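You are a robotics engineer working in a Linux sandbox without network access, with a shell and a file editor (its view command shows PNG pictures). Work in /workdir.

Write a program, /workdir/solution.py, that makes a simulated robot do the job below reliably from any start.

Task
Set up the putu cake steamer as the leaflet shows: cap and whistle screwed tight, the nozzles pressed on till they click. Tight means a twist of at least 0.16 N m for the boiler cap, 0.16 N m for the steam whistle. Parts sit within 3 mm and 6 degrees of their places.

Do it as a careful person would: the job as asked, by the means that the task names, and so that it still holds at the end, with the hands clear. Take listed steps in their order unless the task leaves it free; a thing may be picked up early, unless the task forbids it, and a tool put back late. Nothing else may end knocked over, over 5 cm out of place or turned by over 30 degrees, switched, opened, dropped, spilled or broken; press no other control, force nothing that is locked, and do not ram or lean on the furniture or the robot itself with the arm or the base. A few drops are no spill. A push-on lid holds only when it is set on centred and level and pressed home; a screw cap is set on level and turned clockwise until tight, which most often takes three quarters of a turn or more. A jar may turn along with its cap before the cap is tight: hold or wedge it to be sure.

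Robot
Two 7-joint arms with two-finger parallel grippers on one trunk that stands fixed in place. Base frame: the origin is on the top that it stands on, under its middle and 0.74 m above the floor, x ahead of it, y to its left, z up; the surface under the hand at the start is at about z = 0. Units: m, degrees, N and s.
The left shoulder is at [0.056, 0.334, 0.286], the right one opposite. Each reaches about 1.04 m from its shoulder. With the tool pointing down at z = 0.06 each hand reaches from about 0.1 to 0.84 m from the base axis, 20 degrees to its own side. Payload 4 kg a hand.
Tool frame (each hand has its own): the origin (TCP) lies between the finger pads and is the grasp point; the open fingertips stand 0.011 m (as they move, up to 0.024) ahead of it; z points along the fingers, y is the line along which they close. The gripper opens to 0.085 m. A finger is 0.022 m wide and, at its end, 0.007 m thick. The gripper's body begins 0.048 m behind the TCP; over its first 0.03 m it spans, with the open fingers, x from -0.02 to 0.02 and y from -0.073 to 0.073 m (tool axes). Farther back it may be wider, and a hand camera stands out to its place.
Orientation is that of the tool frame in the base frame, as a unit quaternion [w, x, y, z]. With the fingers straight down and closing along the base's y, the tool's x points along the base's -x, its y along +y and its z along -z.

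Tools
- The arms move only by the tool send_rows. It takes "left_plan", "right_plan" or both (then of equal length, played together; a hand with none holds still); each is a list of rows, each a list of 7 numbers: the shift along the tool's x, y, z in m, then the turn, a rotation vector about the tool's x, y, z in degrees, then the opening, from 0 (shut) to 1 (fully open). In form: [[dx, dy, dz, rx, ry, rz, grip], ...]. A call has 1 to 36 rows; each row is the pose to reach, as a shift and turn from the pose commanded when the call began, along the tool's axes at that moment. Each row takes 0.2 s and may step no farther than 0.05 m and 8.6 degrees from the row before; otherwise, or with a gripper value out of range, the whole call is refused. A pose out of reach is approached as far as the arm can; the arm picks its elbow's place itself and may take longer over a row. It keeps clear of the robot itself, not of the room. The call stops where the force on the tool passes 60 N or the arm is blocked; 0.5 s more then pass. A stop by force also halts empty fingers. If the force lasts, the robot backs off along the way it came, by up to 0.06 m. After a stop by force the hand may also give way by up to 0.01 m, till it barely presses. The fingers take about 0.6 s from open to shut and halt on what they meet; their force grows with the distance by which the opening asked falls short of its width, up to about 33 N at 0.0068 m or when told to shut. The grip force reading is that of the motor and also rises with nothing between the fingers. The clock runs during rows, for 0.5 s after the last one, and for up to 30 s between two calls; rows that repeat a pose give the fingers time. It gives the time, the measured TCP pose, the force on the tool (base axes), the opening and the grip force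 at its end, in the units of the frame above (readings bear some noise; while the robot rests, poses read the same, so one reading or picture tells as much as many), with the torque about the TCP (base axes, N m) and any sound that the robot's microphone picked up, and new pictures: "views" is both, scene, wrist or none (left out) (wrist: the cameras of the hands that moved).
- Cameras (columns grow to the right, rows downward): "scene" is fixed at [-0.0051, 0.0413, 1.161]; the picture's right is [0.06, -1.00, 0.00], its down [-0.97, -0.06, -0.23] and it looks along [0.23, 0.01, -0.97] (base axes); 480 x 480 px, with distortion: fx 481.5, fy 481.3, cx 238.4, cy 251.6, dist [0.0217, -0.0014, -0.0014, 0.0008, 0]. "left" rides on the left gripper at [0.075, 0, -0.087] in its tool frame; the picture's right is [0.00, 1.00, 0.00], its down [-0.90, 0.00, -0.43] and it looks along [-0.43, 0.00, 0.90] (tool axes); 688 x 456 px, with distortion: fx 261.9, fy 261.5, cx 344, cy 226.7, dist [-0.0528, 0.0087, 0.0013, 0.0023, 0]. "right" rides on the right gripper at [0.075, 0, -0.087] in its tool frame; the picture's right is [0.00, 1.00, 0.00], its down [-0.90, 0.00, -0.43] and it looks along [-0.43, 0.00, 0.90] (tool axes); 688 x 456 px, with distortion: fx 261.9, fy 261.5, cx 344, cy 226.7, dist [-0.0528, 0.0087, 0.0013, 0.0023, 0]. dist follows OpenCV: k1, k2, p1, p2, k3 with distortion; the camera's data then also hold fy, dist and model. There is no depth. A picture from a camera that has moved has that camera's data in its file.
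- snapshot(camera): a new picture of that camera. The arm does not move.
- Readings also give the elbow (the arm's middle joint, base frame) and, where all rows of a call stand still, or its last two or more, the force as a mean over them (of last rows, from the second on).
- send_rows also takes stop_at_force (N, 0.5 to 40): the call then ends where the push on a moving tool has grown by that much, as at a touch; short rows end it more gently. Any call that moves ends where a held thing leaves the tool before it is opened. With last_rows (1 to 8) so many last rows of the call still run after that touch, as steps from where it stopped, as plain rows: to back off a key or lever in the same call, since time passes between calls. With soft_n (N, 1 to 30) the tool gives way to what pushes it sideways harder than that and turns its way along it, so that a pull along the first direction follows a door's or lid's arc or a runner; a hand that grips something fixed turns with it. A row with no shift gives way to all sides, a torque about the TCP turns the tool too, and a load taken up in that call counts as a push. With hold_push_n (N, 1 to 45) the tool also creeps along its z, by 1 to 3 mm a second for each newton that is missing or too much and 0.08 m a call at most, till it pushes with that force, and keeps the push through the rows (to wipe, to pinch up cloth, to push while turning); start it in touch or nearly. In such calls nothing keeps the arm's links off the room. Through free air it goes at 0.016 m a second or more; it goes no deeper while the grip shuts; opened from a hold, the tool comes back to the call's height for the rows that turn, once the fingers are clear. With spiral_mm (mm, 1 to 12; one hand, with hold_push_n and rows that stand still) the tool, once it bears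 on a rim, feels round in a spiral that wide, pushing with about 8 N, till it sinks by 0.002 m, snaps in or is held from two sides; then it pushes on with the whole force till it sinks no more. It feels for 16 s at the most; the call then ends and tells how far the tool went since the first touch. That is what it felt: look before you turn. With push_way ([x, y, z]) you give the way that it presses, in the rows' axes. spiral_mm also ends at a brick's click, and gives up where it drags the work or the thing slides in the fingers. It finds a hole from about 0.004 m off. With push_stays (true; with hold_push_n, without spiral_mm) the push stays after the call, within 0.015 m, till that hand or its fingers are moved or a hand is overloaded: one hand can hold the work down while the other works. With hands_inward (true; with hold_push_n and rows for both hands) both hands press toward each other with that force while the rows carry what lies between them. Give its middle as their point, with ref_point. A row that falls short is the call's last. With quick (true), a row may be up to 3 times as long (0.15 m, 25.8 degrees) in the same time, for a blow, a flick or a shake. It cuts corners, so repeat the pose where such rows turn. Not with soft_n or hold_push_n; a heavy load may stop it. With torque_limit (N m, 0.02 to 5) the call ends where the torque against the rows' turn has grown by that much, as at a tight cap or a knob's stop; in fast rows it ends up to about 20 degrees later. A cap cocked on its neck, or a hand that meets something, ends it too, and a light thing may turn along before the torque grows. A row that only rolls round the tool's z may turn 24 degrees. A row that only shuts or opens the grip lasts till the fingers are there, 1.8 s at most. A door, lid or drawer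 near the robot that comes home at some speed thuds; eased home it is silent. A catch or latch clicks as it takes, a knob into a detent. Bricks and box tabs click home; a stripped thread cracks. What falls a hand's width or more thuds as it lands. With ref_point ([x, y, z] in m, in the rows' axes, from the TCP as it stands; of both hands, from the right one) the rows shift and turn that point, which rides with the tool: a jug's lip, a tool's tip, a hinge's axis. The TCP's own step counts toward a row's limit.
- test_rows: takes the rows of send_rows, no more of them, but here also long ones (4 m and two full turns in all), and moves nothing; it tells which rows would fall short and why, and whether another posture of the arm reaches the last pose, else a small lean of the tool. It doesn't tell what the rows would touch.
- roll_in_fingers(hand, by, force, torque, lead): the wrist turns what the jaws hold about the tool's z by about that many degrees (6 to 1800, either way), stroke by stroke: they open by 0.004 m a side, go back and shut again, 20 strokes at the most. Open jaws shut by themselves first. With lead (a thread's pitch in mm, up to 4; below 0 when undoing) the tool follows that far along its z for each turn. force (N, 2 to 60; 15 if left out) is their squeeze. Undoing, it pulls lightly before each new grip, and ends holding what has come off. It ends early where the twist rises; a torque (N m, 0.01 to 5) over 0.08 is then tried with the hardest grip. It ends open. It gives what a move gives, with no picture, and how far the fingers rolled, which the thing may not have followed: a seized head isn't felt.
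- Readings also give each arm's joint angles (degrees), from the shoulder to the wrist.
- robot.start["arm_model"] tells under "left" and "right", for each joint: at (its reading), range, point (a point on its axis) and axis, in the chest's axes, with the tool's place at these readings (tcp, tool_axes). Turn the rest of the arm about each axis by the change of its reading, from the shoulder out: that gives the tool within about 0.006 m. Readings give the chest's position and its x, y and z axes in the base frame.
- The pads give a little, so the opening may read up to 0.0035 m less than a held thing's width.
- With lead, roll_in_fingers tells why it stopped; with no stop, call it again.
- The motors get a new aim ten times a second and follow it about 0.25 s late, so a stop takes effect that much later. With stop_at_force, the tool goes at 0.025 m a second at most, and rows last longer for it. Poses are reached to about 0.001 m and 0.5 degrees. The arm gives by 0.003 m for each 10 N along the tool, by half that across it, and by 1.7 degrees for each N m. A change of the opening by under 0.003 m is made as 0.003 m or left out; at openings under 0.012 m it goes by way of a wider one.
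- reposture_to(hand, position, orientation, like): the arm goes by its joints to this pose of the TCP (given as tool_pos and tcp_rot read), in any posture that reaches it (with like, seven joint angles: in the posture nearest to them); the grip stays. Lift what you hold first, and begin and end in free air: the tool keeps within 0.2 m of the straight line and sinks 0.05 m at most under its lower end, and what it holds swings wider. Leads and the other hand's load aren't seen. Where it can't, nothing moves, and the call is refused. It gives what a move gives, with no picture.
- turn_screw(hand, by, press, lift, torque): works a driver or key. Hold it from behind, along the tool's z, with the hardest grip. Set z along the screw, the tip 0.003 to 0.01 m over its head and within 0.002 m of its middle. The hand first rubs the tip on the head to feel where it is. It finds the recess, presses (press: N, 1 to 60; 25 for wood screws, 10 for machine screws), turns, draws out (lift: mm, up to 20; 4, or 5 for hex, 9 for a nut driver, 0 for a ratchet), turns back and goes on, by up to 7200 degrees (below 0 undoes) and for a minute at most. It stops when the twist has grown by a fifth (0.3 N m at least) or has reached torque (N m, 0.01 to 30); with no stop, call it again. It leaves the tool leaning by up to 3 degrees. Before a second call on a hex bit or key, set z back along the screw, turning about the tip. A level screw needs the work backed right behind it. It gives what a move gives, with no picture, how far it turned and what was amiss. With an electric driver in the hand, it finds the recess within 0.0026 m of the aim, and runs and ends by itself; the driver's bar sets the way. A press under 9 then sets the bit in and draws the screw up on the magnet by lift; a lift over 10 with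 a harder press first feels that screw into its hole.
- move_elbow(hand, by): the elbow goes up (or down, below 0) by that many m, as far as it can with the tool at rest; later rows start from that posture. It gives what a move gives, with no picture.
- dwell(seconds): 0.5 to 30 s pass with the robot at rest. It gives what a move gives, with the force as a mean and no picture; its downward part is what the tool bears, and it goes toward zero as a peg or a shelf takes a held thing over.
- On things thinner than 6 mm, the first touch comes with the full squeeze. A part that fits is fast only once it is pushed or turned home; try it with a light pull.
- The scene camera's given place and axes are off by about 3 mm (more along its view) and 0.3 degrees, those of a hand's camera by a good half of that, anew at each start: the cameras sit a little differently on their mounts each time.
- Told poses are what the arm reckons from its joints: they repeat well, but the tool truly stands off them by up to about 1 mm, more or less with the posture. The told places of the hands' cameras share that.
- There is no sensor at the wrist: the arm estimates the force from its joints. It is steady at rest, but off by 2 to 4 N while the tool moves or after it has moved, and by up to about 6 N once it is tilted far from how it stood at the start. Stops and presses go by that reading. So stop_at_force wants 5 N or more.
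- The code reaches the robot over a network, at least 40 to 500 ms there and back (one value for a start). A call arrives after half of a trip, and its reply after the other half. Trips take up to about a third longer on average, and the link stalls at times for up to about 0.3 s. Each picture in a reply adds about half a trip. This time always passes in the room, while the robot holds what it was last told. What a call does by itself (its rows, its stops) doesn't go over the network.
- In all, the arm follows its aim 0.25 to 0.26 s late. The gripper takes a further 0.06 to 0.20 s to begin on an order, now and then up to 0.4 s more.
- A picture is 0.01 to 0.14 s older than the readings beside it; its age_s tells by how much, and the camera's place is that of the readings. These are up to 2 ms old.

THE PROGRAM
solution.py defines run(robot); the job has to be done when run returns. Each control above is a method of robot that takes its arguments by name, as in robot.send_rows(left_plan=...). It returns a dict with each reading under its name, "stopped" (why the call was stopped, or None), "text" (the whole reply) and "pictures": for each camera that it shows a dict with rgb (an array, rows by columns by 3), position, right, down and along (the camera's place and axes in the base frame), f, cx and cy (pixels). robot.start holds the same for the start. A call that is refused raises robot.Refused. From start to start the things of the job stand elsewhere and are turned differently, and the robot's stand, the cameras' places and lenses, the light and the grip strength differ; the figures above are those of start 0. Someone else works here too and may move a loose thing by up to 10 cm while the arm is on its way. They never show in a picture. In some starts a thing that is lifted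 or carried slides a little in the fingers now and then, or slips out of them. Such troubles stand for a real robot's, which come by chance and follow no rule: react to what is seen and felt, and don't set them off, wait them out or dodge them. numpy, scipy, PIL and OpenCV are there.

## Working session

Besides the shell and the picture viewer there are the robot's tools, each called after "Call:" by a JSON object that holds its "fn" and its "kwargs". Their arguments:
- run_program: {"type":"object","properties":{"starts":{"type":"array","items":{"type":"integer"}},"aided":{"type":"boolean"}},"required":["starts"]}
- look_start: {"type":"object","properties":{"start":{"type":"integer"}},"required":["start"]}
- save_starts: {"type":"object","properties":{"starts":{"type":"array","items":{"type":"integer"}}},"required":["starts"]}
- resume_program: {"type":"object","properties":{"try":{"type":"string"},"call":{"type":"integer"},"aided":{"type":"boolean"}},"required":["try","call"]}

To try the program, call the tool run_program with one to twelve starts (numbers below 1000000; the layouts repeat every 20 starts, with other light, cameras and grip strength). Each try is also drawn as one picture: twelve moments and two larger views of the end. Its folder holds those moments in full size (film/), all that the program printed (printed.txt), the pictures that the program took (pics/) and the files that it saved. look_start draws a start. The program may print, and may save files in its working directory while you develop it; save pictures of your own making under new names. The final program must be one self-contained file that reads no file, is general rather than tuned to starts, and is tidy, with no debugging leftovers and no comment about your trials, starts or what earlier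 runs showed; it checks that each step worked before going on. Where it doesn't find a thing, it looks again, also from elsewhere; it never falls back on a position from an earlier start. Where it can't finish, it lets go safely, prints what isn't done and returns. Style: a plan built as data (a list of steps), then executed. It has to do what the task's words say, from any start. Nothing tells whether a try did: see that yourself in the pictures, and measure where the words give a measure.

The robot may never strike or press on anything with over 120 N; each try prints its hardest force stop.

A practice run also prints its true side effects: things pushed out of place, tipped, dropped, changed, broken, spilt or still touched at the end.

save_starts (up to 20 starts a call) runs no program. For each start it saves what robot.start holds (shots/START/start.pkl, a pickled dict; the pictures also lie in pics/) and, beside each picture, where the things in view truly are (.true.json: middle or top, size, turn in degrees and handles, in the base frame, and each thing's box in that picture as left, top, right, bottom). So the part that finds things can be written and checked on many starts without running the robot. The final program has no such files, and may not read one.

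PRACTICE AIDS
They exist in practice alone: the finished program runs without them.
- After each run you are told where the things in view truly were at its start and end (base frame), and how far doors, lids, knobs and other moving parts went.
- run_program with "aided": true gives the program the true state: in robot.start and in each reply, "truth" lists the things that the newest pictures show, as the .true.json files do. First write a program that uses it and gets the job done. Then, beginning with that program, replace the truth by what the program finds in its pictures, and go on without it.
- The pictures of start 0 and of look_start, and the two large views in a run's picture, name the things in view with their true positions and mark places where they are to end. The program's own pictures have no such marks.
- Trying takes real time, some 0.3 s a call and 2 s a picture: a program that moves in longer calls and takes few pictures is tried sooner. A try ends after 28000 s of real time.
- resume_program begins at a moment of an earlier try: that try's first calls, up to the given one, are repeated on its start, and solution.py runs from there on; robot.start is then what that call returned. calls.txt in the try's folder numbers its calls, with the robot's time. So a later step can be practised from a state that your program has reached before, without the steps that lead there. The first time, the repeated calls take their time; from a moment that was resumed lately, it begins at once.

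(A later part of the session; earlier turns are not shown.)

```bash
cd /workdir/dev; ls; wc -l m*.py; cat m1_geo.py m2_view.py
```

```text
base.py
data.py
dbg.py
ex1.py
ex2.py
ex3.py
ex3b.py
ex4.py
ex5.py
ex6.py
fake.py
final.py
kin0.py
learn_boiler.py
learn_grip.py
lib.py
m1_geo.py
m2_view.py
m3_shapes.py
m4_arm.py
m5_room.py
m6_hand.py
m7_job.py
mk.sh
tools.py
   86 m1_geo.py
  223 m2_view.py
  186 m3_shapes.py
  120 m4_arm.py
  279 m5_room.py
  209 m6_hand.py
  488 m7_job.py
 1591 total
"""Sets up the putu cake steamer in the order of its leaflet.

The job is a list of steps (PLAN). Every part is a solid of revolution: it is found in the hand
cameras' pictures, fitted by its edges, taken, measured again in the fingers, put in its place by
feel and then checked. All lengths are in metres and all angles in degrees unless named otherwise.
"""
import heapq
from dataclasses import dataclass
from itertools import product

import cv2
import numpy as np
from scipy import ndimage, spatial
from scipy.spatial.transform import Rotation

HANDS = ("left", "right")
UP = np.array([0.0, 0.0, 1.0])
FINGERS_DOWN = np.diag([-1.0, 1.0, -1.0])


class StepFailed(Exception):
    """An action did not have the result that it should have."""


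class Hopeless(StepFailed):
    """Trying again would not help."""


class Dropped(StepFailed):
    """A part has left the fingers."""

    def __init__(self, thing):
        super().__init__(f"the {thing.kind.name} slipped out of the fingers")
        self.thing = thing


# ---------------------------------------------------------------- geometry

def unit(v):
    return v / np.maximum(np.linalg.norm(v, axis=-1, keepdims=True), 1e-12)


def turn(axis, degrees):
    return Rotation.from_rotvec(np.asarray(axis, float) * degrees, degrees=True).as_matrix()


def turn_between(a, b):
    """The shortest turn that takes direction a to direction b."""
    normal = np.cross(a, b)
    if np.linalg.norm(normal) < 1e-9:
        normal = square_to(a)[0]
    return turn(unit(normal), angle_between(a, b))


def angle_between(a, b):
    return float(np.degrees(np.arccos(np.clip(np.dot(unit(a), unit(b)), -1, 1))))


def square_to(axis):
    """Two unit vectors square to the axis and to each other."""
    first = unit(np.cross(axis, [1.0, 0, 0] if abs(axis[0]) < 0.8 else [0, 1.0, 0]))
    return first, np.cross(axis, first)


def tool_frame(yaw, lean=0.0):
    """The tool's axes, fingers down; a positive lean lifts the side that carries the camera."""
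    angles = np.stack(np.broadcast_arrays(yaw, lean), -1)
    return Rotation.from_euler("ZY", angles, degrees=True).as_matrix() @ FINGERS_DOWN


def yaw_of(frame):
    return float(np.degrees(np.arctan2(-frame[0, 1], frame[1, 1])))


def from_quaternion(q):
    return Rotation.from_quat([*q[1:], q[0]]).as_matrix()


def to_quaternion(frame):
    x, y, z, w = Rotation.from_matrix(frame).as_quat()
    return [float(w), float(x), float(y), float(z)]


def wrap(radians):
    return (radians + np.pi) % (2 * np.pi) - np.pi


# ---------------------------------------------------------------- pictures and edge fitting

FULL_GAP, GRIP_PLAY = 0.085, 0.018
CAMERA_IN_TOOL = np.array([0.075, 0.0, -0.087])
CAMERA_AXES_IN_TOOL = np.array([[0, 1, 0], [-0.9027, 0, -0.4303], [-0.4303, 0, 0.9027]])


def fingertip(gap):
    """How far the fingertips stand ahead of the TCP at this opening."""
    link = 0.05715
    return 0.024 - link * (0.9954 - np.sqrt(1 - (gap / 2 / link - 0.096) ** 2))


def box_corners(xs, ys, zs):
    return [(x, y, z) for x in xs for y in ys for z in zs]


class View:
    """One picture of a hand's camera, with the pose and the opening of that hand."""

    def __init__(self, picture, gap, mount):
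        self.rgb = picture["rgb"].astype(np.float32)
        self.lens = [picture["f"], picture["fy"], picture["cx"] - 0.5, picture["cy"] - 0.5, *picture["dist"]]
        told = np.array([picture[k] for k in ("right", "down", "along")])
        self.tool = Rotation.from_matrix(told.T @ CAMERA_AXES_IN_TOOL).as_matrix()
        self.tcp = np.array(picture["position"]) - self.tool @ CAMERA_IN_TOOL
        self.gap = gap
        smooth = cv2.GaussianBlur(self.rgb, (0, 0), 0.7)
        level = cv2.GaussianBlur(self.rgb.mean(2), (0, 0), 2) + 0.15 * np.percentile(self.rgb, 90)
        gx, gy = (cv2.Scharr(smooth, -1, i, 1 - i) / (32 * level[..., None]) for i in (1, 0))
        self.tensor = np.dstack([(gx * gx).sum(2), (gx * gy).sum(2), (gy * gy).sum(2)])
        self.remount(mount)

    def remount(self, mount):
        """Applies the camera's shift and turn on its mount, both in the tool's axes."""
        self.eye = self.tcp + self.tool @ (CAMERA_IN_TOOL + mount[:3])
        self.axes = CAMERA_AXES_IN_TOOL @ (self.tool @ turn(mount[3:], 1)).T
        self.open = np.zeros(self.rgb.shape[:2], np.float32)
        self.open[3:-3, 3:-3] = 1
        for corners in self.gripper_blocks():
            hull = cv2.convexHull(self.project(self.tcp + np.array(corners) @ self.tool.T).astype(np.float32))
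            cv2.fillConvexPoly(self.open, np.round(hull).astype(np.int32), 0)
        self.open = cv2.erode(self.open, np.ones((5, 5)))

    def gripper_blocks(self):
        half, tip = self.gap / 2, fingertip(self.gap)
        yield box_corners((-0.02, 0.02), (-0.07, 0.07), (-0.052, -0.075))
        for s in (-1, 1):
            joint = box_corners((-0.0195, 0.0195), (s * (half + 0.002), s * (half + 0.02)), [tip - 0.046])
            yield box_corners((-0.011, 0.011), (s * half, s * (half + 0.007)), (tip, tip - 0.038))
            yield box_corners((-0.008, 0.008), (s * half, s * (half + 0.015)), (tip - 0.004, tip - 0.046))
            yield joint + box_corners((-0.0195, 0.0195), (s * 0.006, s * 0.06), [-0.078])
            yield box_corners((-0.014, 0.014), (s * (half + 0.005), s * (half + 0.036)), (tip - 0.04, -0.078))

    def project(self, points):
        f, fy, cx, cy, k1, k2, p1, p2, k3 = self.lens
        local = (points - self.eye) @ self.axes.T
        depth = np.maximum(local[..., 2], 0.4 * np.hypot(local[..., 0], local[..., 1]) + 1e-6)
        x, y = local[..., 0] / depth, local[..., 1] / depth
        r2 = x * x + y * y
        gain = 1 + r2 * (k1 + r2 * (k2 + r2 * k3))
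        return np.stack([cx + f * (x * gain + 2 * p1 * x * y + p2 * (r2 + 2 * x * x)),
                         cy + fy * (y * gain + p1 * (r2 + 2 * y * y) + 2 * p2 * x * y)], -1)

    @staticmethod
    def sample(image, pixels, how=cv2.INTER_LINEAR):
        flat = pixels.reshape(-1, 2).astype(np.float32)
        rows = np.resize(flat, (len(flat) // 1024 + 1, 1024, 2))
        values = cv2.remap(image, rows, None, how).reshape(-1, *image.shape[2:])
        return values[:len(flat)].reshape(pixels.shape[:-1] + image.shape[2:])

    def sees(self, points):
        return self.sample(self.open, self.project(points)) > 0.99

    def colours(self, points):
        return self.sample(self.rgb, self.project(points))

    def normals(self, points, tangents):
        along = unit(self.project(points + 1e-4 * tangents) - self.project(points))
        return np.stack([-along[..., 1], along[..., 0]], -1)

    def contrast(self, pixels, normals, how=cv2.INTER_LINEAR):
        """The picture's gradient along the normals, less the gradient square to them."""
        xx, xy, yy = np.moveaxis(self.sample(self.tensor, pixels, how), -1, 0)
        nx, ny = normals[..., 0], normals[..., 1]
        across = np.maximum(xx * nx * nx + 2 * xy * nx * ny + yy * ny * ny, 0)
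        return np.sqrt(across) - np.sqrt(np.maximum(xx + yy - across, 0))

    def evidence(self, pixels, normals):
        """From 0 to 1: how clearly an edge with this normal runs through each pixel."""
        contrast = np.maximum(self.contrast(pixels, normals), 0) ** 2
        return contrast / (contrast + 0.04 ** 2)

    def trace(self, pixels, normals, reach):
        """The distance along each normal to the likeliest edge within reach, and its weight."""
        steps = np.arange(-reach - 0.5, reach + 0.6, 0.5)
        profile = self.contrast(pixels[:, None] + normals[:, None] * steps[:, None], normals[:, None],
                                cv2.INTER_CUBIC)
        before, here, after = profile[:, :-2], profile[:, 1:-1], profile[:, 2:]
        peaks = np.where((here >= before) & (here > after) & (here > 0.02), here, 0)
        best = np.argmax(np.sqrt(peaks) * np.exp(-(steps[1:-1] / reach) ** 2), 1)
        a, b, c, peak = (v[np.arange(len(best)), best] for v in (before, here, after, peaks))
        offset = steps[1:-1][best] + 0.25 * (a - c) / np.minimum(a - 2 * b + c, -1e-9)
        return np.where(peak > 0, offset, 0), peak ** 2 / (peak ** 2 + 0.04 ** 2)


class Outline:
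    """A shape given by straight edges that are always in sight."""

    def __init__(self, segments, spacing):
        runs = [np.linspace(a, b, int(np.linalg.norm(b - a) / spacing) + 2) for a, b in segments]
        self.points = np.vstack(runs)
        self.tangents = np.vstack([np.tile(unit(run[-1] - run[0]), (len(run), 1)) for run in runs])

    def edges(self, _eye):
        return self.points, self.tangents


def visible_edges(view, shape, origin, frame, hidden=None):
    """The shape's edge points and tangents that the view shows, in the shape's own axes."""
    points, tangents = shape.edges((view.eye - origin) @ frame)
    if hidden is not False:
        placed = origin + points @ frame.T
        shown = view.sees(placed)
        if hidden:
            shown &= ~hidden(view, placed)
        points, tangents = points[shown], tangents[shown]
    return points, tangents


@dataclass
class Fit:
    values: np.ndarray
    support: float
    count: int


def fit_edges(views, bodies, spread, start=None, reaches=(3, 2, 1.5, 1.5), hidden=None):
    """Fits the values that place some shapes to the edges in the views.

    bodies(values, view) lists (shape, origin, frame); spread tells how far each value is expected
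    to be from zero. hidden(view, points) marks points that something else covers; if it is False,
    not even the gripper does. The result's support is the share of the edges that were found.
    """
    spread = np.asarray(spread, float)
    values = np.zeros(len(spread)) if start is None else np.array(start, float)
    support, count = 0.0, 0
    for reach in reaches:
        misses, weights, slopes = [], [], []
        for view in views:
            nudged = [bodies(values + step, view) for step in np.diag(spread * 1e-3)]
            for i, (shape, origin, frame) in enumerate(bodies(values, view)):
                points, tangents = visible_edges(view, shape, origin, frame, hidden)
                if len(points) == 0:
                    continue
                placed = origin + points @ frame.T
                pixels, normals = view.project(placed), view.normals(placed, tangents @ frame.T)
                miss, weight = view.trace(pixels, normals, reach)
                moved = view.project(np.array([n[i][1] + points @ n[i][2].T for n in nudged]))
                slopes.append(((moved - pixels) * normals).sum(2).T * 1e3)
                misses.append(miss)
                weights.append(weight)
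        if not misses:
            return Fit(values, 0.0, 0)
        miss, weight, slope = np.concatenate(misses), np.concatenate(weights), np.vstack(slopes)
        step = np.zeros(len(spread))
        for width in (reach / 1.5, reach / 2.5, reach / 3):
            trust = weight / (1 + ((miss - slope @ step) / width) ** 2) ** 2
            step = np.linalg.solve(slope.T @ (slope * trust[:, None]) + np.eye(len(spread)),
                                   slope.T @ (miss * trust) - values / spread)
        values = values + step * spread
        support, count = float(np.mean(weight * np.exp(-((miss - slope @ step) / 0.9) ** 2))), len(miss)
    return Fit(values, support, count)


def best_shift(views, bodies, shifts, hidden=None):
    """The shift of the shapes that lays most of their edges on edges in the views, and that share."""
    total, count = np.zeros(len(shifts)), 0
    for view in views:
        for shape, origin, frame in bodies(view):
            points, tangents = visible_edges(view, shape, origin, frame, hidden)
            if len(points):
                placed = origin + points @ frame.T
                normals = view.normals(placed, tangents @ frame.T)
                total += view.evidence(view.project(placed + shifts[:, None]), normals).sum(1)
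                count += len(points)
    return shifts[total.argmax()], total.max() / max(count, 1)


def grid(step, *half_sizes):
    axes = [np.arange(-round(h / step), round(h / step) + 1) * step for h in half_sizes]
    return np.stack(np.meshgrid(*axes, indexing="ij"), -1).reshape(-1, len(axes))


# Straight edges of one half of the open gripper, in mm in the tool frame.
GRIPPER_EDGES = np.array([
    [[9.3, -42.5, 10.68], [-3.4, -42.5, 10.64]], [[-10.65, -42.5, -0.91], [-10.65, -42.5, -28.62]],
    [[10.84, -49.15, 5.88], [11.83, -48.6, -24.06]], [[11.08, -43.85, 5.95], [11.0, -43.96, -24.1]],
    [[10.98, -49.69, -26.58], [11.41, -46.01, -26.75]], [[6.48, -56.21, -2.74], [7.01, -55.87, -21.39]],
    [[17.15, -28.92, -49.58], [16.93, -17.36, -62.96]], [[11.87, -73.65, -42.38], [11.71, -71.75, -59.01]],
    [[10.2, -14.35, -48.36], [10.25, -9.15, -48.39]], [[10.26, -6.21, -48.83], [10.07, -1.01, -50.12]]]) / 1000
GRIPPER = Outline(np.vstack([GRIPPER_EDGES, GRIPPER_EDGES * [1, -1, 1]]), 0.0015)


def find_mount(views):
    """How a hand's camera sits on its mount, from pictures that show the hand's open fingers."""
    def gripper(mount, view):
        back = turn(mount[3:], 1).T
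        origin = CAMERA_IN_TOOL - back @ (CAMERA_IN_TOOL + mount[:3])
        return [(GRIPPER, view.tcp + view.tool @ origin, view.tool @ back)]

    shifts, votes = grid(0.0007, 0.0063, 0.0063, 0.0063), []
    for view in views:
        view.remount(np.zeros(6))
        shift, _ = best_shift([view], lambda v: gripper(np.zeros(6), v), shifts @ view.tool.T, False)
        votes.append(-shift @ view.tool)
    start = np.r_[np.median(votes, 0), 0, 0, 0]
    mount = fit_edges(views, gripper, [0.002] * 3 + [0.12] * 3, start, (4, 3, 2, 1.5), False).values
    for view in views:
        view.remount(mount)
    return mount
```

```bash
cd /workdir/dev; cat m3_shapes.py m4_arm.py
```

```text
# ---------------------------------------------------------------- the things of the job

class Solid:
    """A solid of revolution about its z axis, given by its profile of (radius, height) in mm."""

    def __init__(self, profile, bore=0.0, marks=(), faint=()):
        self.profile, self.bore = np.array(profile) / 1000, bore / 1000
        self.height, self.radius = self.profile[-1, 1], self.profile[:, 0].max()
        rings = [r for r in profile if r not in faint] + list(marks)
        self.rings = np.array(rings + ([(bore, 0), (bore, profile[-1][1])] if bore else [])) / 1000
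        self.drums = []
        for (r0, z0), (r1, z1) in zip(self.profile, self.profile[1:]):
            if z1 > z0 and self.drums and self.drums[-1][0] == max(r0, r1):
                self.drums[-1][2] = z1
            elif z1 > z0:
                self.drums.append([max(r0, r1), z0, z1])

    def radius_at(self, z):
        heights = self.profile[:, 1] + 1e-7 * np.arange(len(self.profile))
        return np.interp(z, heights, self.profile[:, 0], left=0, right=0)

    def distance(self, points):
        r, z = np.hypot(points[..., 0], points[..., 1]), points[..., 2]
        return np.min([outside(r - radius, np.maximum(low - z, z - high)) for radius, low, high in self.drums], 0)

    def blocks(self, points, eye):
        """Which points the solid hides from the eye."""
        steps = np.geomspace(0.001, 0.09, 22)[:, None]
        along = points[:, None] + unit(eye - points)[:, None] * steps
        r, z = np.hypot(along[..., 0], along[..., 1]), along[..., 2]
        solid = np.minimum(self.radius_at(z - 2e-4), self.radius_at(z + 2e-4))
        return ((r < solid - 1e-4) & (r > self.bore * 1.01 - 1e-9)).any(1)

    def edges(self, eye):
        """Points and tangents of the rims and outlines that the eye sees."""
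        points, tangents = [], []
        for r, z in self.rings:
            a = np.linspace(0, 2 * np.pi, int(10 + r * 2000), endpoint=False)
            points.append(np.c_[r * np.cos(a), r * np.sin(a), np.full_like(a, z)])
            tangents.append(np.c_[-np.sin(a), np.cos(a), 0 * a])
        for (r0, z0), (r1, z1) in zip(self.profile, self.profile[1:]):
            if r0 == r1 and np.hypot(*eye[:2]) > 1.2 * r0:
                z = np.linspace(z0, z1, int((z1 - z0) / 0.0025) + 3)[1:-1]
                for side in (-1, 1):
                    a = np.arctan2(eye[1], eye[0]) + side * np.arccos(r0 / np.hypot(*eye[:2]))
                    points.append(np.c_[r0 * np.cos(a) + 0 * z, r0 * np.sin(a) + 0 * z, z])
                    tangents.append(np.tile(UP, (len(z), 1)))
        points, tangents = np.vstack(points), np.vstack(tangents)
        shown = ~self.blocks(points, eye)
        return points[shown], tangents[shown]

    def skin(self, eye):
        """Points spread evenly over the outer faces that the eye sees."""
        outline = np.vstack([[self.bore, 0], self.profile, [self.bore, self.height]])
        areas = np.linalg.norm(np.diff(outline, axis=0), axis=1) * (outline[1:, 0] + outline[:-1, 0])
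        run = np.r_[0, np.cumsum(areas + 1e-9)]
        at, a = (np.arange(300) + 0.5) / 300 * run[-1], np.arange(300) * 2.39996
        r, z = np.interp(at, run, outline[:, 0]), np.interp(at, run, outline[:, 1])
        points = np.c_[r * np.cos(a), r * np.sin(a), z]
        return points[~self.blocks(points, eye)]


class Box:
    """A box between two corners."""

    def __init__(self, low, high):
        self.middle, self.half = np.add(low, high) / 2, np.subtract(high, low) / 2

    def distance(self, points):
        return outside(*np.moveaxis(np.abs(points - self.middle) - self.half, -1, 0))


def outside(*overshoots):
    """The signed distance from a shape, given how far a point overshoots each of its square bounds."""
    return np.sqrt(sum(np.maximum(o, 0) ** 2 for o in overshoots)) + np.minimum(np.max(overshoots, 0), 0)


def rectangle(half_x, half_y, z, corner):
    """The straight sides of a level rectangle with rounded corners."""
    x, y = half_x - corner, half_y - corner
    sides = [[(-x, s * half_y, z), (x, s * half_y, z)] for s in (-1, 1)]
    return np.array(sides + [[(s * half_x, -y, z), (s * half_x, y, z)] for s in (-1, 1)])


@dataclass(eq=False)
class Kind:
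    """A kind of part: how it looks, how it can come to rest, and where the fingers take it."""
    name: str
    solid: Solid
    colour: tuple       # bounds of log(red / green) and of log(blue / green)
    rests: tuple        # tilts of its axis at rest; it is laid out in the first
    grip: tuple         # height on its axis, and how far the fingertips reach beyond that
    lying_grip: tuple
    least_likeness: float = 0.24


BRASS = ((-0.2, 0.42), (-4, -0.55))
TUBE = Solid([(21, 0), (21, 75)], bore=16)
CAP = Kind("boiler cap", Solid([(20, 0), (21.5, 1.5), (21.5, 14.5), (19.5, 16.5)], faint=[(20, 0)]),
           ((0.45, 3), (-1.2, 0.3)), (0, 90, 180), (0.008, 0.004), (0.008, 0.008))
WHISTLE = Kind("steam whistle", Solid([(14, 0), (14, 17), (7.5, 20), (7.5, 67), (4.5, 70)],
                                      marks=[(7.5, 37.3), (7.5, 40.5)]),
               BRASS, (97, 0), (0.009, 0.005), (0.036, 0.007))
NOZZLE = Kind("steam nozzle", Solid([(13, 0), (13, 15), (23.5, 15), (23.5, 22), (2.7, 22), (2.7, 36)],
                                    faint=[(13, 15), (2.7, 22)]),
              BRASS, (0, 55, 146), (0.0185, 0.0075), (0.0185, 0.007))
DISC = Kind("sieve disc", Solid([(15, 0), (15, 9), (13, 11)], bore=3.7, faint=[(13, 11)]),
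            ((-0.3, 0.2), (-0.5, 0.2)), (0, 90, 180), (0.0045, 0.003), (0.0055, 0.006), 0.3)
GREEN_TUBE = Kind("green tube", TUBE, ((-0.8, -0.06), (-4, -0.25)), (0, 90), (0.055, 0.014), (0.05, 0.009))
YELLOW_TUBE = Kind("yellow tube", TUBE, ((-0.03, 0.42), (-4, -0.35)), (0, 90), (0.055, 0.014), (0.05, 0.009))

BOILER_TOP = 0.115
BOILER_BOXES = [Box((-0.128, -0.085, 0), (0.128, 0.085, BOILER_TOP)), Box((-0.12, -0.095, 0), (0.12, 0.095, 0.02))]
BOILER_RIM = Outline(rectangle(0.127, 0.084, 0.112, 0.008), 0.012)
NECK = Solid([(16, 0), (16, 18.5), (14, 20)], faint=[(16, 0)])
STUD = Solid([(11, 0), (11, 4), (4.8, 4), (4.8, 13.6), (3.9, 14.5)], faint=[(4.8, 4), (4.8, 13.6)])
STUB = Solid([(4.8, 0), (4.8, 10.2), (3.1, 11.7)], faint=[(4.8, 10.2)])
# What stands on the boiler's top, and where in the boiler's own axes.
SOCKETS = {"neck": (NECK, (-0.075, 0.045)), "stud": (STUD, (0.075, 0.045)),
           "stub 1": (STUB, (-0.093, -0.042)), "stub 2": (STUB, (-0.031, -0.042)),
           "stub 3": (STUB, (0.031, -0.042)), "stub 4": (STUB, (0.093, -0.042))}

TRAY_FLOOR, TRAY_HALF = 0.004, np.array([0.135, 0.15])
TRAY_RIM = Outline(np.vstack([rectangle(*TRAY_HALF - inset, 0.013, 0.02) for inset in (0.0005, 0.005)]), 0.02)
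TRAY_WALLS = [Box((*(s * TRAY_HALF - 0.007 * (s > 0)), 0), (*(e * TRAY_HALF + 0.007 * (e < 0)), 0.018))
              for s, e in np.array([[(-1, -1), (-1, 1)], [(1, -1), (1, 1)], [(-1, -1), (1, -1)], [(-1, 1), (1, 1)]])]
LEAFLET_SLOPE = turn([0, 1, 0], 26.8)
LEAFLET_BOARD = Box((0, -0.21, 0), (0.15, 0.21, 0.297))
LEAFLET_RIM = Outline(np.array([[(0, -0.21, 0), (0, 0.21, 0)]] + [[(0, y, 0), (0, y, 0.29)] for y in (-0.21, 0.21)]),
                      0.024)


@dataclass(eq=False)
class Thing:
    """A part with the middle of its base and its axis, in the base frame or in a tool's."""
    kind: Kind
    origin: np.ndarray
    axis: np.ndarray

    @property
    def middle(self):
        return self.origin + self.axis * self.kind.solid.height / 2

    @property
    def tilt(self):
        return angle_between(self.axis, UP)

    @property
    def stands(self):
        return not 25 < self.tilt < 160

    @property
    def grip(self):
        return self.kind.grip if self.stands else self.kind.lying_grip

    @property
    def body(self):
        return self.kind.solid, self.origin, turn_between(UP, self.axis)

    @property
    def lowest(self):
        r, z = self.kind.solid.profile.T
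        return self.origin[2] + np.min(z * self.axis[2] - r * np.hypot(*self.axis[:2]))

    def nudged(self, values):
        """The thing shifted by the first three values and turned about its middle by the others."""
        axis = turn(values[3:], 1) @ self.axis
        return Thing(self.kind, self.middle + values[:3] - axis * self.kind.solid.height / 2, axis)

    def overlaps(self, other):
        return np.linalg.norm(self.middle - other.middle) < self.kind.solid.radius + other.kind.solid.radius - 0.004

    def carried(self, position, frame):
        return Thing(self.kind, position + frame @ self.origin, frame @ self.axis)

    def seen_from(self, position, frame):
        return Thing(self.kind, (self.origin - position) @ frame, self.axis @ frame)


def resting(kind, place, tilt, heading=0.0):
    """A part that rests on the given place, with its middle over it."""
    axis = turn(UP, heading) @ turn([0, 1, 0], tilt) @ UP
    thing = Thing(kind, np.asarray(place, float) - axis * kind.solid.height / 2, axis)
    return Thing(kind, thing.origin + UP * (place[2] - thing.lowest), axis)



# ---------------------------------------------------------------- the arms' kinematics and bulk

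# Balls that cover the upright arm: (joints before it, height over the shoulder, sideways, radius).
ARM_BALLS = np.array(
    [(0, z, 0, 0.05) for z in (-0.26, -0.21, -0.16)]
    + [(1, -0.09, 0, 0.055), (1, 0, -0.03, 0.055), (1, 0, 0.03, 0.055)]
    + [(2, z, 0, 0.06) for z in (0.08, 0.14, 0.2)] + [(3, z, 0, 0.06) for z in (0.27, 0.34)]
    + [(3, 0.42, -0.03, 0.055), (3, 0.42, 0.03, 0.055)]
    + [(4, z, 0, 0.052) for z in (0.5, 0.56, 0.62)] + [(5, 0.68, 0, 0.048)]
    + [(5, 0.735, -0.02, 0.045), (5, 0.735, 0.02, 0.045), (6, 0.79, 0, 0.046), (6, 0.84, 0, 0.042)])
COLUMN_BALLS = 6
ELBOW_SWINGS = (0, -20, 20, -42, 42)


def hand_balls(gap):
    """Balls (x, y, z, radius) in the tool frame that cover the gripper and its cameras."""
    tip, balls = fingertip(gap), []
    for side in (-1, 1):
        pad = side * (gap / 2 + 0.0035)
        balls += [(x, pad, tip - back, 0.0036) for x in (-0.0075, 0, 0.0075)
                  for back in (0.0036, 0.011, 0.019)]
        balls += [(x, pad + side * 0.006, tip - back, 0.009) for x in (-0.004, 0.004)
                  for back in (0.026, 0.036)]
        knuckle = np.array([pad + side * 0.014, tip - 0.048])
        for y, z in np.linspace(knuckle, [side * (0.05 + 0.06 * gap), -0.085], 3):
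            balls += [(x, y, z, 0.014) for x in (-0.007, 0.007)]
    balls += [(0, y, -0.068, 0.021) for y in (-0.02, 0, 0.02)]
    balls += [(0, 0, -0.105, 0.042), (0, 0, -0.14, 0.044), (0, 0, -0.175, 0.042)]
    balls += [(0.08, 0, -0.098, 0.028), (0.055, 0, -0.115, 0.022)]
    balls += [(0.055, y, -0.158, 0.028) for y in (-0.028, 0, 0.028)]
    return np.array(balls)


def axis_turns(axis, radians):
    k = np.cross(np.eye(3), axis)
    return np.eye(3) + np.sin(radians)[:, None, None] * k + (1 - np.cos(radians))[:, None, None] * (k @ k)


class Kinematics:
    """A 7-joint arm; joint angles are in radians, in arrays with one posture to a row."""

    def __init__(self, model, chest):
        self.points = np.array(model["point"]) + chest
        self.axes = unit(np.array(model["axis"]))
        self.tcp, self.tool = np.array(model["tcp"]) + chest, np.array(model["tool_axes"]).T
        self.limits = np.radians(model["range"]).T
        upright = self.forward(-np.radians([model["at"]]))
        self.tcp, self.tool, self.points, self.axes = (a[0] for a in upright[:4])
        self.shoulder = np.array([*self.points[0, :2], self.points[1, 2]])
        self.sense = np.sign(self.axes[:, 1] + self.axes[:, 2])
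        self.upper, self.fore = np.diff(self.points[[1, 3, 5], 2])
        self.wrist_to_tcp = self.tcp[2] - self.points[5, 2]

    def forward(self, q):
        """TCP, tool axes, the joints' points and axes, and the centres of the arm's balls."""
        frame, shift = np.tile(np.eye(3), (len(q), 1, 1)), np.zeros((len(q), 3))
        frames, shifts = [frame], [shift]
        for point, axis, angle in zip(self.points, self.axes, q.T):
            step = axis_turns(axis, angle)
            shift = shift + np.einsum("nij,nj->ni", frame, point - step @ point)
            frame = frame @ step
            frames.append(frame)
            shifts.append(shift)
        frames, shifts = np.stack(frames, 1), np.stack(shifts, 1)
        link = ARM_BALLS[:, 0].astype(int)
        rest = np.array([*self.points[0, :2], self.points[1, 2]]) + ARM_BALLS[:, [0, 2, 1]] * [0, 1, 1]
        return (frame @ self.tcp + shift, frame @ self.tool,
                np.einsum("nkij,kj->nki", frames[:, :7], self.points) + shifts[:, :7],
                np.einsum("nkij,kj->nki", frames[:, :7], self.axes),
                np.einsum("nkij,kj->nki", frames[:, link], rest) + shifts[:, link])

    def follow(self, q, position, frame, rounds=4):
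        """The postures nearest to q that reach the poses, and which of them do so within range."""
        q = q.copy()
        for _ in range(rounds):
            at, axes, points, joint_axes, _ = self.forward(q)
            miss = np.hstack([position - at, Rotation.from_matrix(frame @ axes.transpose(0, 2, 1)).as_rotvec()])
            jac = np.concatenate([np.cross(joint_axes, at[:, None] - points), joint_axes], 2)
            step = (jac @ np.linalg.solve(jac.transpose(0, 2, 1) @ jac + 1e-5 * np.eye(6), miss[..., None]))[..., 0]
            q += step / np.maximum(1, np.abs(step).max(1, keepdims=True) / 0.3)
        return q, (np.linalg.norm(miss[:, :3], axis=1) < 0.002) & self.in_range(q)

    def in_range(self, q):
        spare = np.radians([6, 6, 6, 2.5, 6, 4, 6])
        within = ((q > self.limits[0] + spare) & (q < self.limits[1] - spare)).all(1)
        return within & (q[:, 3] > 0.35) & (np.abs(q[:, 5]) > 0.3)

    def awkwardness(self, q):
        """A cost that grows as the elbow swings out and as joints near the ends of their ranges."""
        to_end = np.minimum(q - self.limits[0], self.limits[1] - q)
        return 0.6 * q[:, 2] ** 2 + 3 * np.exp(-to_end / np.radians([8, 8, 8, 3, 8, 4, 8])).sum(1)

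    def postures(self, positions, frames):
        """Elbow-up postures that reach the poses, and the index of the pose that each one reaches."""
        which = np.repeat(np.arange(len(positions)), len(ELBOW_SWINGS))
        reach = positions[which] - frames[which, :, 2] * self.wrist_to_tcp - self.shoulder
        bend = np.clip(((reach ** 2).sum(1) - self.upper ** 2 - self.fore ** 2) / (2 * self.upper * self.fore), -1, 1)
        q4, q3 = np.arccos(bend), np.tile(np.radians(ELBOW_SWINGS), len(positions))
        ahead, aside = self.fore * np.sin(q4) * np.cos(q3), self.fore * np.sin(q4) * np.sin(q3)
        out = np.sqrt(np.maximum((reach[:, :2] ** 2).sum(1) - aside ** 2, 1e-6))
        q2 = np.arctan2(out, reach[:, 2]) - np.arctan2(ahead, self.upper + self.fore * bend)
        q1 = np.arctan2(reach[:, 1], reach[:, 0]) - np.arctan2(aside, out)
        forearm = Rotation.from_euler("ZYZ", np.c_[q1, q2, q3]).as_matrix() @ axis_turns([0, 1, 0], q4)
        w = forearm.transpose(0, 2, 1) @ frames[which] @ self.tool.T
        q5, q6 = np.arctan2(w[:, 1, 2], w[:, 0, 2]), np.arccos(np.clip(w[:, 2, 2], -1, 1))
        q7 = np.arctan2(w[:, 2, 1], -w[:, 2, 0])
        q = np.vstack([np.c_[q1, q2, q3, q4, q5, q6, q7], np.c_[q1, q2, q3, q4, q5 + np.pi, -q6, q7 + np.pi]])
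        q, which = wrap(q * self.sense), np.tile(which, 2)
        near = (np.abs(q[:, 4]) < np.radians(110)) & self.in_range(q * 0.98)
        if not near.any():
            return q[near], which[near]
        q, good = self.follow(q[near], positions[which[near]], frames[which[near]], 3)
        return q[good], which[near][good]


def ball_distance(points, balls):
    flat = points.reshape(-1, 3)
    return (spatial.distance.cdist(flat, balls[:, :3]) - balls[:, 3]).min(1).reshape(points.shape[:-1])
```

```bash
cd /workdir/dev; cat m5_room.py
```

```text
# ---------------------------------------------------------------- what is known of the room

LEVEL = np.eye(3)
NOWHERE = np.zeros(3)
CAMERA_POST = Box((-0.3, -0.075, 0), (0.065, 0.075, 0.14)), Box((-0.4, -0.05, 0), (0.04, 0.05, 1.2))


def wall_body(normal, offset):
    return Box((offset, -2, 0), (offset + 1, 2, 2)), NOWHERE, turn_between([1.0, 0, 0], normal)


class Room:
    """Everything that an arm must keep clear of, as bodies: (shape, origin, frame)."""

    def __init__(self):
        self.boiler = None              # its origin and frame, once it is found
        self.trays = []                 # origin and frame of each
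        self.loose = []                 # parts that lie about
        self.stacks = {socket: [] for socket in SOCKETS}    # the fitted parts: (kind, height)
        # Until they are seen, the walls and the leaflet are taken to stand right beside the work.
        self.walls = {"left": wall_body([0, 1.0, 0], 0.47), "back": wall_body([1.0, 0, 0], 0.66)}
        self.leaflet = LEAFLET_BOARD, np.array([0.42, 0.3, 0]), LEAFLET_SLOPE

    def on_boiler(self, x, y, z):
        return self.boiler[0] + self.boiler[1] @ [x, y, z]

    def fittings(self, socket, boiler=None):
        """The bodies at one socket of the boiler, from the lowest up."""
        origin, frame = boiler or self.boiler
        solid, place = SOCKETS[socket]
        layers = [(solid, BOILER_TOP)] + [(kind.solid, height) for kind, height in self.stacks[socket]]
        return [(shape, origin + frame @ [*place, height], frame) for shape, height in layers]

    def top(self, *sockets):
        """The height of the tallest body at these sockets, or at any."""
        return max(origin[2] + shape.height for socket in sockets or SOCKETS for shape, origin, _ in self.fittings(socket))

    def bodies(self, without=()):
        bodies = [self.leaflet, *self.walls.values()] + [(box, NOWHERE, LEVEL) for box in CAMERA_POST]
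        bodies += [(wall, *tray) for tray in self.trays for wall in TRAY_WALLS]
        bodies += [thing.body for thing in self.loose if thing not in without]
        if self.boiler is None:
            return bodies + [(Box((0, -0.35, 0), (0.6, 0.35, 0.2)), NOWHERE, LEVEL)]
        bodies += [(box, *self.boiler) for box in BOILER_BOXES]
        return bodies + [body for socket in SOCKETS if socket not in without for body in self.fittings(socket)]

    def distance(self, points, without=()):
        """How far the points are from the nearest body; the table itself is left out."""
        return body_distance(points, self.bodies(without))

    def has_space(self, thing):
        """Whether the thing could be there without being inside something else."""
        others = [body for body in self.bodies() if body[0] not in TRAY_WALLS]
        return body_distance(thing.middle + UP * 0.003, others) > min(thing.kind.solid.radius, 0.012) / 2

    def floor(self, point):
        """The height of what a part at this point would rest on."""
        if self.boiler and (np.abs((point - self.boiler[0]) @ self.boiler[1]) < BOILER_BOXES[0].half)[:2].all():
            return BOILER_TOP
        on_tray = any((np.abs((point - origin) @ frame)[:2] < TRAY_HALF).all() for origin, frame in self.trays)
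        return TRAY_FLOOR if on_tray else 0.0

    def hider(self, without=(), extra=()):
        """A test of which points the room's bodies hide from a view."""
        bodies = self.bodies(without) + list(extra)
        return lambda view, points: hidden_by(bodies, view, points)


def body_distance(points, bodies):
    return np.min([shape.distance((points - origin) @ frame) for shape, origin, frame in bodies], 0)


def hidden_by(bodies, view, points):
    if not bodies:
        return np.zeros(len(points), bool)
    shares = np.linspace(0.15, 0.9, 26)[:, None] ** 2
    return (body_distance(points[:, None] + (view.eye - points)[:, None] * shares, bodies) < -0.0005).any(1)


# ---------------------------------------------------------------- finding things in pictures

MAP_STEP, MAP_MIDDLE = 0.002, np.array([0.34, 0.04, 0.0])
MAP = (MAP_MIDDLE + grid(MAP_STEP, 0.44, 0.72, 0)).reshape(441, 721, 3)
MAP_TURNS = 8
BOILER_SUPPORT = 0.3
CLOSE_SPREAD = (0.003, 0.003, 0.0012, 2, 2, 6)


def chroma(colours):
    logs = np.log(colours + 4)
    return logs[..., 0] - logs[..., 1], logs[..., 2] - logs[..., 1]


def edge_maps(view, height, widest=52):
    """Over a level plane: the evidence of edges in each direction, and where the view shows the plane."""
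    points = MAP + UP * height
    seen = np.linalg.norm((points - view.eye)[..., :2], axis=2) < (view.eye[2] - height) * np.tan(np.radians(widest))
    seen[seen] = view.sees(points[seen])
    pixels = view.project(points[seen])
    along_x, along_y = (view.project(points[seen] + step) - pixels for step in 1e-4 * LEVEL[:2])
    maps = np.zeros((MAP_TURNS + 1, *seen.shape), np.float32)
    for i, a in enumerate(np.arange(MAP_TURNS) * np.pi / MAP_TURNS):
        along = unit(along_x * np.cos(a) + along_y * np.sin(a))
        maps[i][seen] = view.evidence(pixels, along[:, ::-1] * [-1, 1])
    maps[-1] = seen
    return maps


def match(maps, points, tangents, least_seen):
    """For each place on the map: the mean evidence along a flat pattern of edges laid there."""
    offsets = np.round(points[:, :2] / MAP_STEP).astype(int)
    turns = np.round(np.arctan2(tangents[:, 1], tangents[:, 0]) / np.pi * MAP_TURNS).astype(int) % MAP_TURNS
    x, y, width, height = cv2.boundingRect((maps[-1] > 0).astype(np.uint8))
    pad = np.abs(offsets).max()
    padded = np.pad(maps[:, y:y + height, x:x + width], ((0, 0), (pad, pad), (pad, pad)))
    evidence, seen = np.zeros((2, height, width), np.float32)
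    for (i, j), k in zip(offsets + pad, turns):
        evidence += padded[k, i:i + height, j:j + width]
        seen += padded[-1, i:i + height, j:j + width]
    scores = np.zeros(maps.shape[1:], np.float32)
    scores[y:y + height, x:x + width] = evidence / np.maximum(seen, least_seen * len(points))
    return scores


def best_matches(maps, pattern, headings, least_seen, count, apart):
    """The places and headings at which the pattern fits the map best, with their scores."""
    points, tangents = pattern
    scores = np.array([match(maps, points @ turn(UP, a).T, tangents @ turn(UP, a).T, least_seen) for a in headings])
    best = scores.max(0)
    peaks = np.argwhere((best == ndimage.maximum_filter(best, int(apart / MAP_STEP))) & (best > 0.1))
    peaks = peaks[np.argsort(-best[tuple(peaks.T)])[:count]]
    return [(MAP[i, j], headings[scores[:, i, j].argmax()], best[i, j]) for i, j in peaks]


def fit_pose(views, bodies, origin, frame, spread, **options):
    """Fits the level shift, the rise and the turn of an upright rig; bodies(origin, frame) lists its shapes."""
    def pose(values):
        return origin + values[:3], turn(UP, values[3]) @ frame

    fit = fit_edges(views, lambda values, _: bodies(*pose(values)), spread, **options)
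    return pose(fit.values), fit


def fit_thing(views, thing, spread, hidden=None, reaches=(3, 2, 1.5, 1.5)):
    fit = fit_edges(views, lambda values, _: [thing.nudged(values).body], spread, reaches=reaches, hidden=hidden)
    return thing.nudged(fit.values), fit


def colour_share(view, thing, hidden):
    """How much of what the view shows of the thing has its kind's colour, and how much it shows."""
    solid, origin, frame = thing.body
    points = origin + solid.skin((view.eye - origin) @ frame) @ frame.T
    shown = view.sees(points) & ~hidden(view, points)
    if not shown.any():
        return 0.0, 0.0
    colours = view.colours(points[shown])
    (red, blue), ((red_low, red_high), (blue_low, blue_high)) = chroma(colours), thing.kind.colour
    glare = (colours[:, :2].min(1) > 235) & (thing.kind.colour == BRASS)
    right = (red > red_low) & (red < red_high) & (blue > blue_low) & ((blue < blue_high) | glare & (blue < -0.1))
    return float(right.mean()), float(shown.mean())


def glimpses(view, room, kind, tilt, floor):
    """Places where the view seems to show a part of this kind at rest with this tilt: (score, thing)."""
    solid, origin, frame = resting(kind, UP * floor, tilt).body
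    points, tangents = solid.edges((UP * 100 - origin) @ frame)
    points, tangents = origin + points @ frame.T, tangents @ frame.T
    flat = np.abs(tangents[:, 2]) < 0.7
    if tilt % 180 == 0:
        flat &= points[:, 2] > np.median(points[:, 2]) - 0.004
    maps = edge_maps(view, np.median(points[flat, 2]))
    headings = np.arange(0, 360, 12) if tilt % 180 else [0]
    hidden = room.hider()
    for place, heading, score in best_matches(maps, (points[flat], tangents[flat]), headings, 0.8, 40, 0.012):
        under = room.floor(place)
        thing = resting(kind, place + UP * under, tilt, heading)
        if score > 0.3 and abs(under - floor) < 0.01 and room.has_space(thing):
            colour, shown = colour_share(view, thing, hidden)
            if colour > 0.35 and shown > 0.5:
                yield score * colour, thing


def shows(view, thing, hidden):
    return angle_between(view.eye - thing.middle, UP) < 52 and colour_share(view, thing, hidden)[1] > 0.5


def examine(views, thing, hidden, spread=(0.003, 0.003, 0.001, 1.5, 1.5, 6)):
    """Fits the thing in the views that show it well; gives it back with its likeness, from 0 to 1."""
    views = [view for view in views if shows(view, thing, hidden)]
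    if not views:
        return thing, 0.0
    thing, fit = fit_thing(views, thing, spread, hidden)
    return thing, fit.support * np.mean([colour_share(view, thing, hidden)[0] for view in views])


def find_parts(views, room, kind, tilts, floors=(0.002,)):
    """The parts of one kind that the views show and the room doesn't hold yet, the likeliest first."""
    found, hidden = [], room.hider()
    for tilt, floor in product(tilts, floors):
        seen, tried = [glimpse for view in views for glimpse in glimpses(view, room, kind, tilt, floor)], []
        for _, thing in sorted(seen, key=lambda glimpse: -glimpse[0]):
            if len(tried) < 12 and all(np.linalg.norm(thing.origin - other.origin) > 0.008 for other in tried):
                tried.append(thing)
        found += [examine(views, thing, hidden) for thing in tried]
    parts = []
    for thing, likeness in sorted(found, key=lambda f: -f[1]):
        if likeness > kind.least_likeness and not any(thing.overlaps(other) for other in parts):
            parts.append(thing)
    return parts


def boiler_marks(room, origin, frame):
    """The topmost body at each socket of a boiler that stands so."""
    return [room.fittings(socket, (origin, frame))[-1] for socket in SOCKETS]


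def fit_boiler(views, room, origin, frame, hidden=None):
    """The boiler's pose near the given one, by what stands on its top, and how well that fits."""
    shift, _ = best_shift(views, lambda _: boiler_marks(room, origin, frame), grid(0.001, 0.006, 0.006, 0), hidden)
    return fit_pose(views, lambda o, f: boiler_marks(room, o, f), origin + shift, frame,
                    [0.002, 0.002, 0.0003, 0.8], hidden=hidden)


def find_boiler(views, room):
    """The boiler's origin and frame, or None."""
    maps = sum(edge_maps(view, BOILER_RIM.points[0, 2]) for view in views)
    pattern, best, best_pose = (BOILER_RIM.points, BOILER_RIM.tangents), BOILER_SUPPORT, None
    for place, heading, _ in best_matches(maps, pattern, np.arange(0, 180, 3), 0.7, 5, 0.03):
        (origin, frame), _ = fit_pose(views, lambda o, f: [(BOILER_RIM, o, f)], place, turn(UP, heading),
                                      [0.004, 0.004, 0.0005, 2])
        for way_round in (0, 180):
            pose, fit = fit_boiler(views, room, origin, turn(UP, way_round) @ frame)
            whole = sum(len(shape.edges(UP)[0]) for shape, _, _ in boiler_marks(room, *pose))
            score = fit.support * min(1.0, fit.count / (0.8 * whole))
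            if score > best:
                best, best_pose = score, pose
    return best_pose


def find_trays(views, room):
    maps = sum(edge_maps(view, TRAY_RIM.points[0, 2]) for view in views)
    matches = best_matches(maps, (TRAY_RIM.points, TRAY_RIM.tangents), np.arange(-24, 25, 2), 1.0, 2, 0.4)
    return [fit_pose(views, lambda o, f: [(TRAY_RIM, o, f)], place, turn(UP, heading), [0.003, 0.003, 0.0003, 1],
                     hidden=room.hider())[0] for place, heading, score in matches if score > 0.55]


def find_leaflet(views):
    """The body of the leaflet that leans at the back of the table, or None."""
    origins, found = np.array([0.5, 0.25, 0]) + grid(0.004, 0.12, 0.36, 0), []
    for heading in range(-8, 9, 2):
        frame = turn(UP, heading) @ LEAFLET_SLOPE
        points, tangents = LEAFLET_RIM.points @ frame.T, LEAFLET_RIM.tangents @ frame.T
        total, seen = np.zeros((2, len(origins)))
        for view in views:
            pixels = view.project(points + origins[:, None])
            shown = view.sample(view.open, pixels)
            total += (view.evidence(pixels, view.normals(points + origins.mean(0), tangents)) * shown).sum(1)
            seen += shown.sum(1)
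        scores = total / (seen + 20)
        found.append((scores.max(), origins[scores.argmax()], frame))
    score, origin, frame = max(found, key=lambda f: f[0])
    return (LEAFLET_BOARD, origin, frame) if score > 0.5 else None


def find_wall(views, normal, stretch):
    """The body of the green wall at which the table ends in this direction, or None."""
    offsets = np.arange(0.4, 0.9, 0.002)
    points = offsets[:, None, None] * normal + np.linspace(*stretch, 30)[:, None] * normal[[1, 0, 2]]
    green, seen = np.zeros((2, len(offsets)))
    for view in views:
        shown = view.sees(points)
        red, blue = chroma(view.colours(points))
        green += (shown & (red < -0.4) & (blue < -0.7)).sum(1)
        seen += shown.sum(1)
    share = green / np.maximum(seen, 1)
    step = np.convolve(share, np.r_[np.ones(10), -np.ones(10)] / 10, "valid")
    return wall_body(normal, offsets[step.argmax() + 10] - 0.003) if step.max() > 0.4 else None
```

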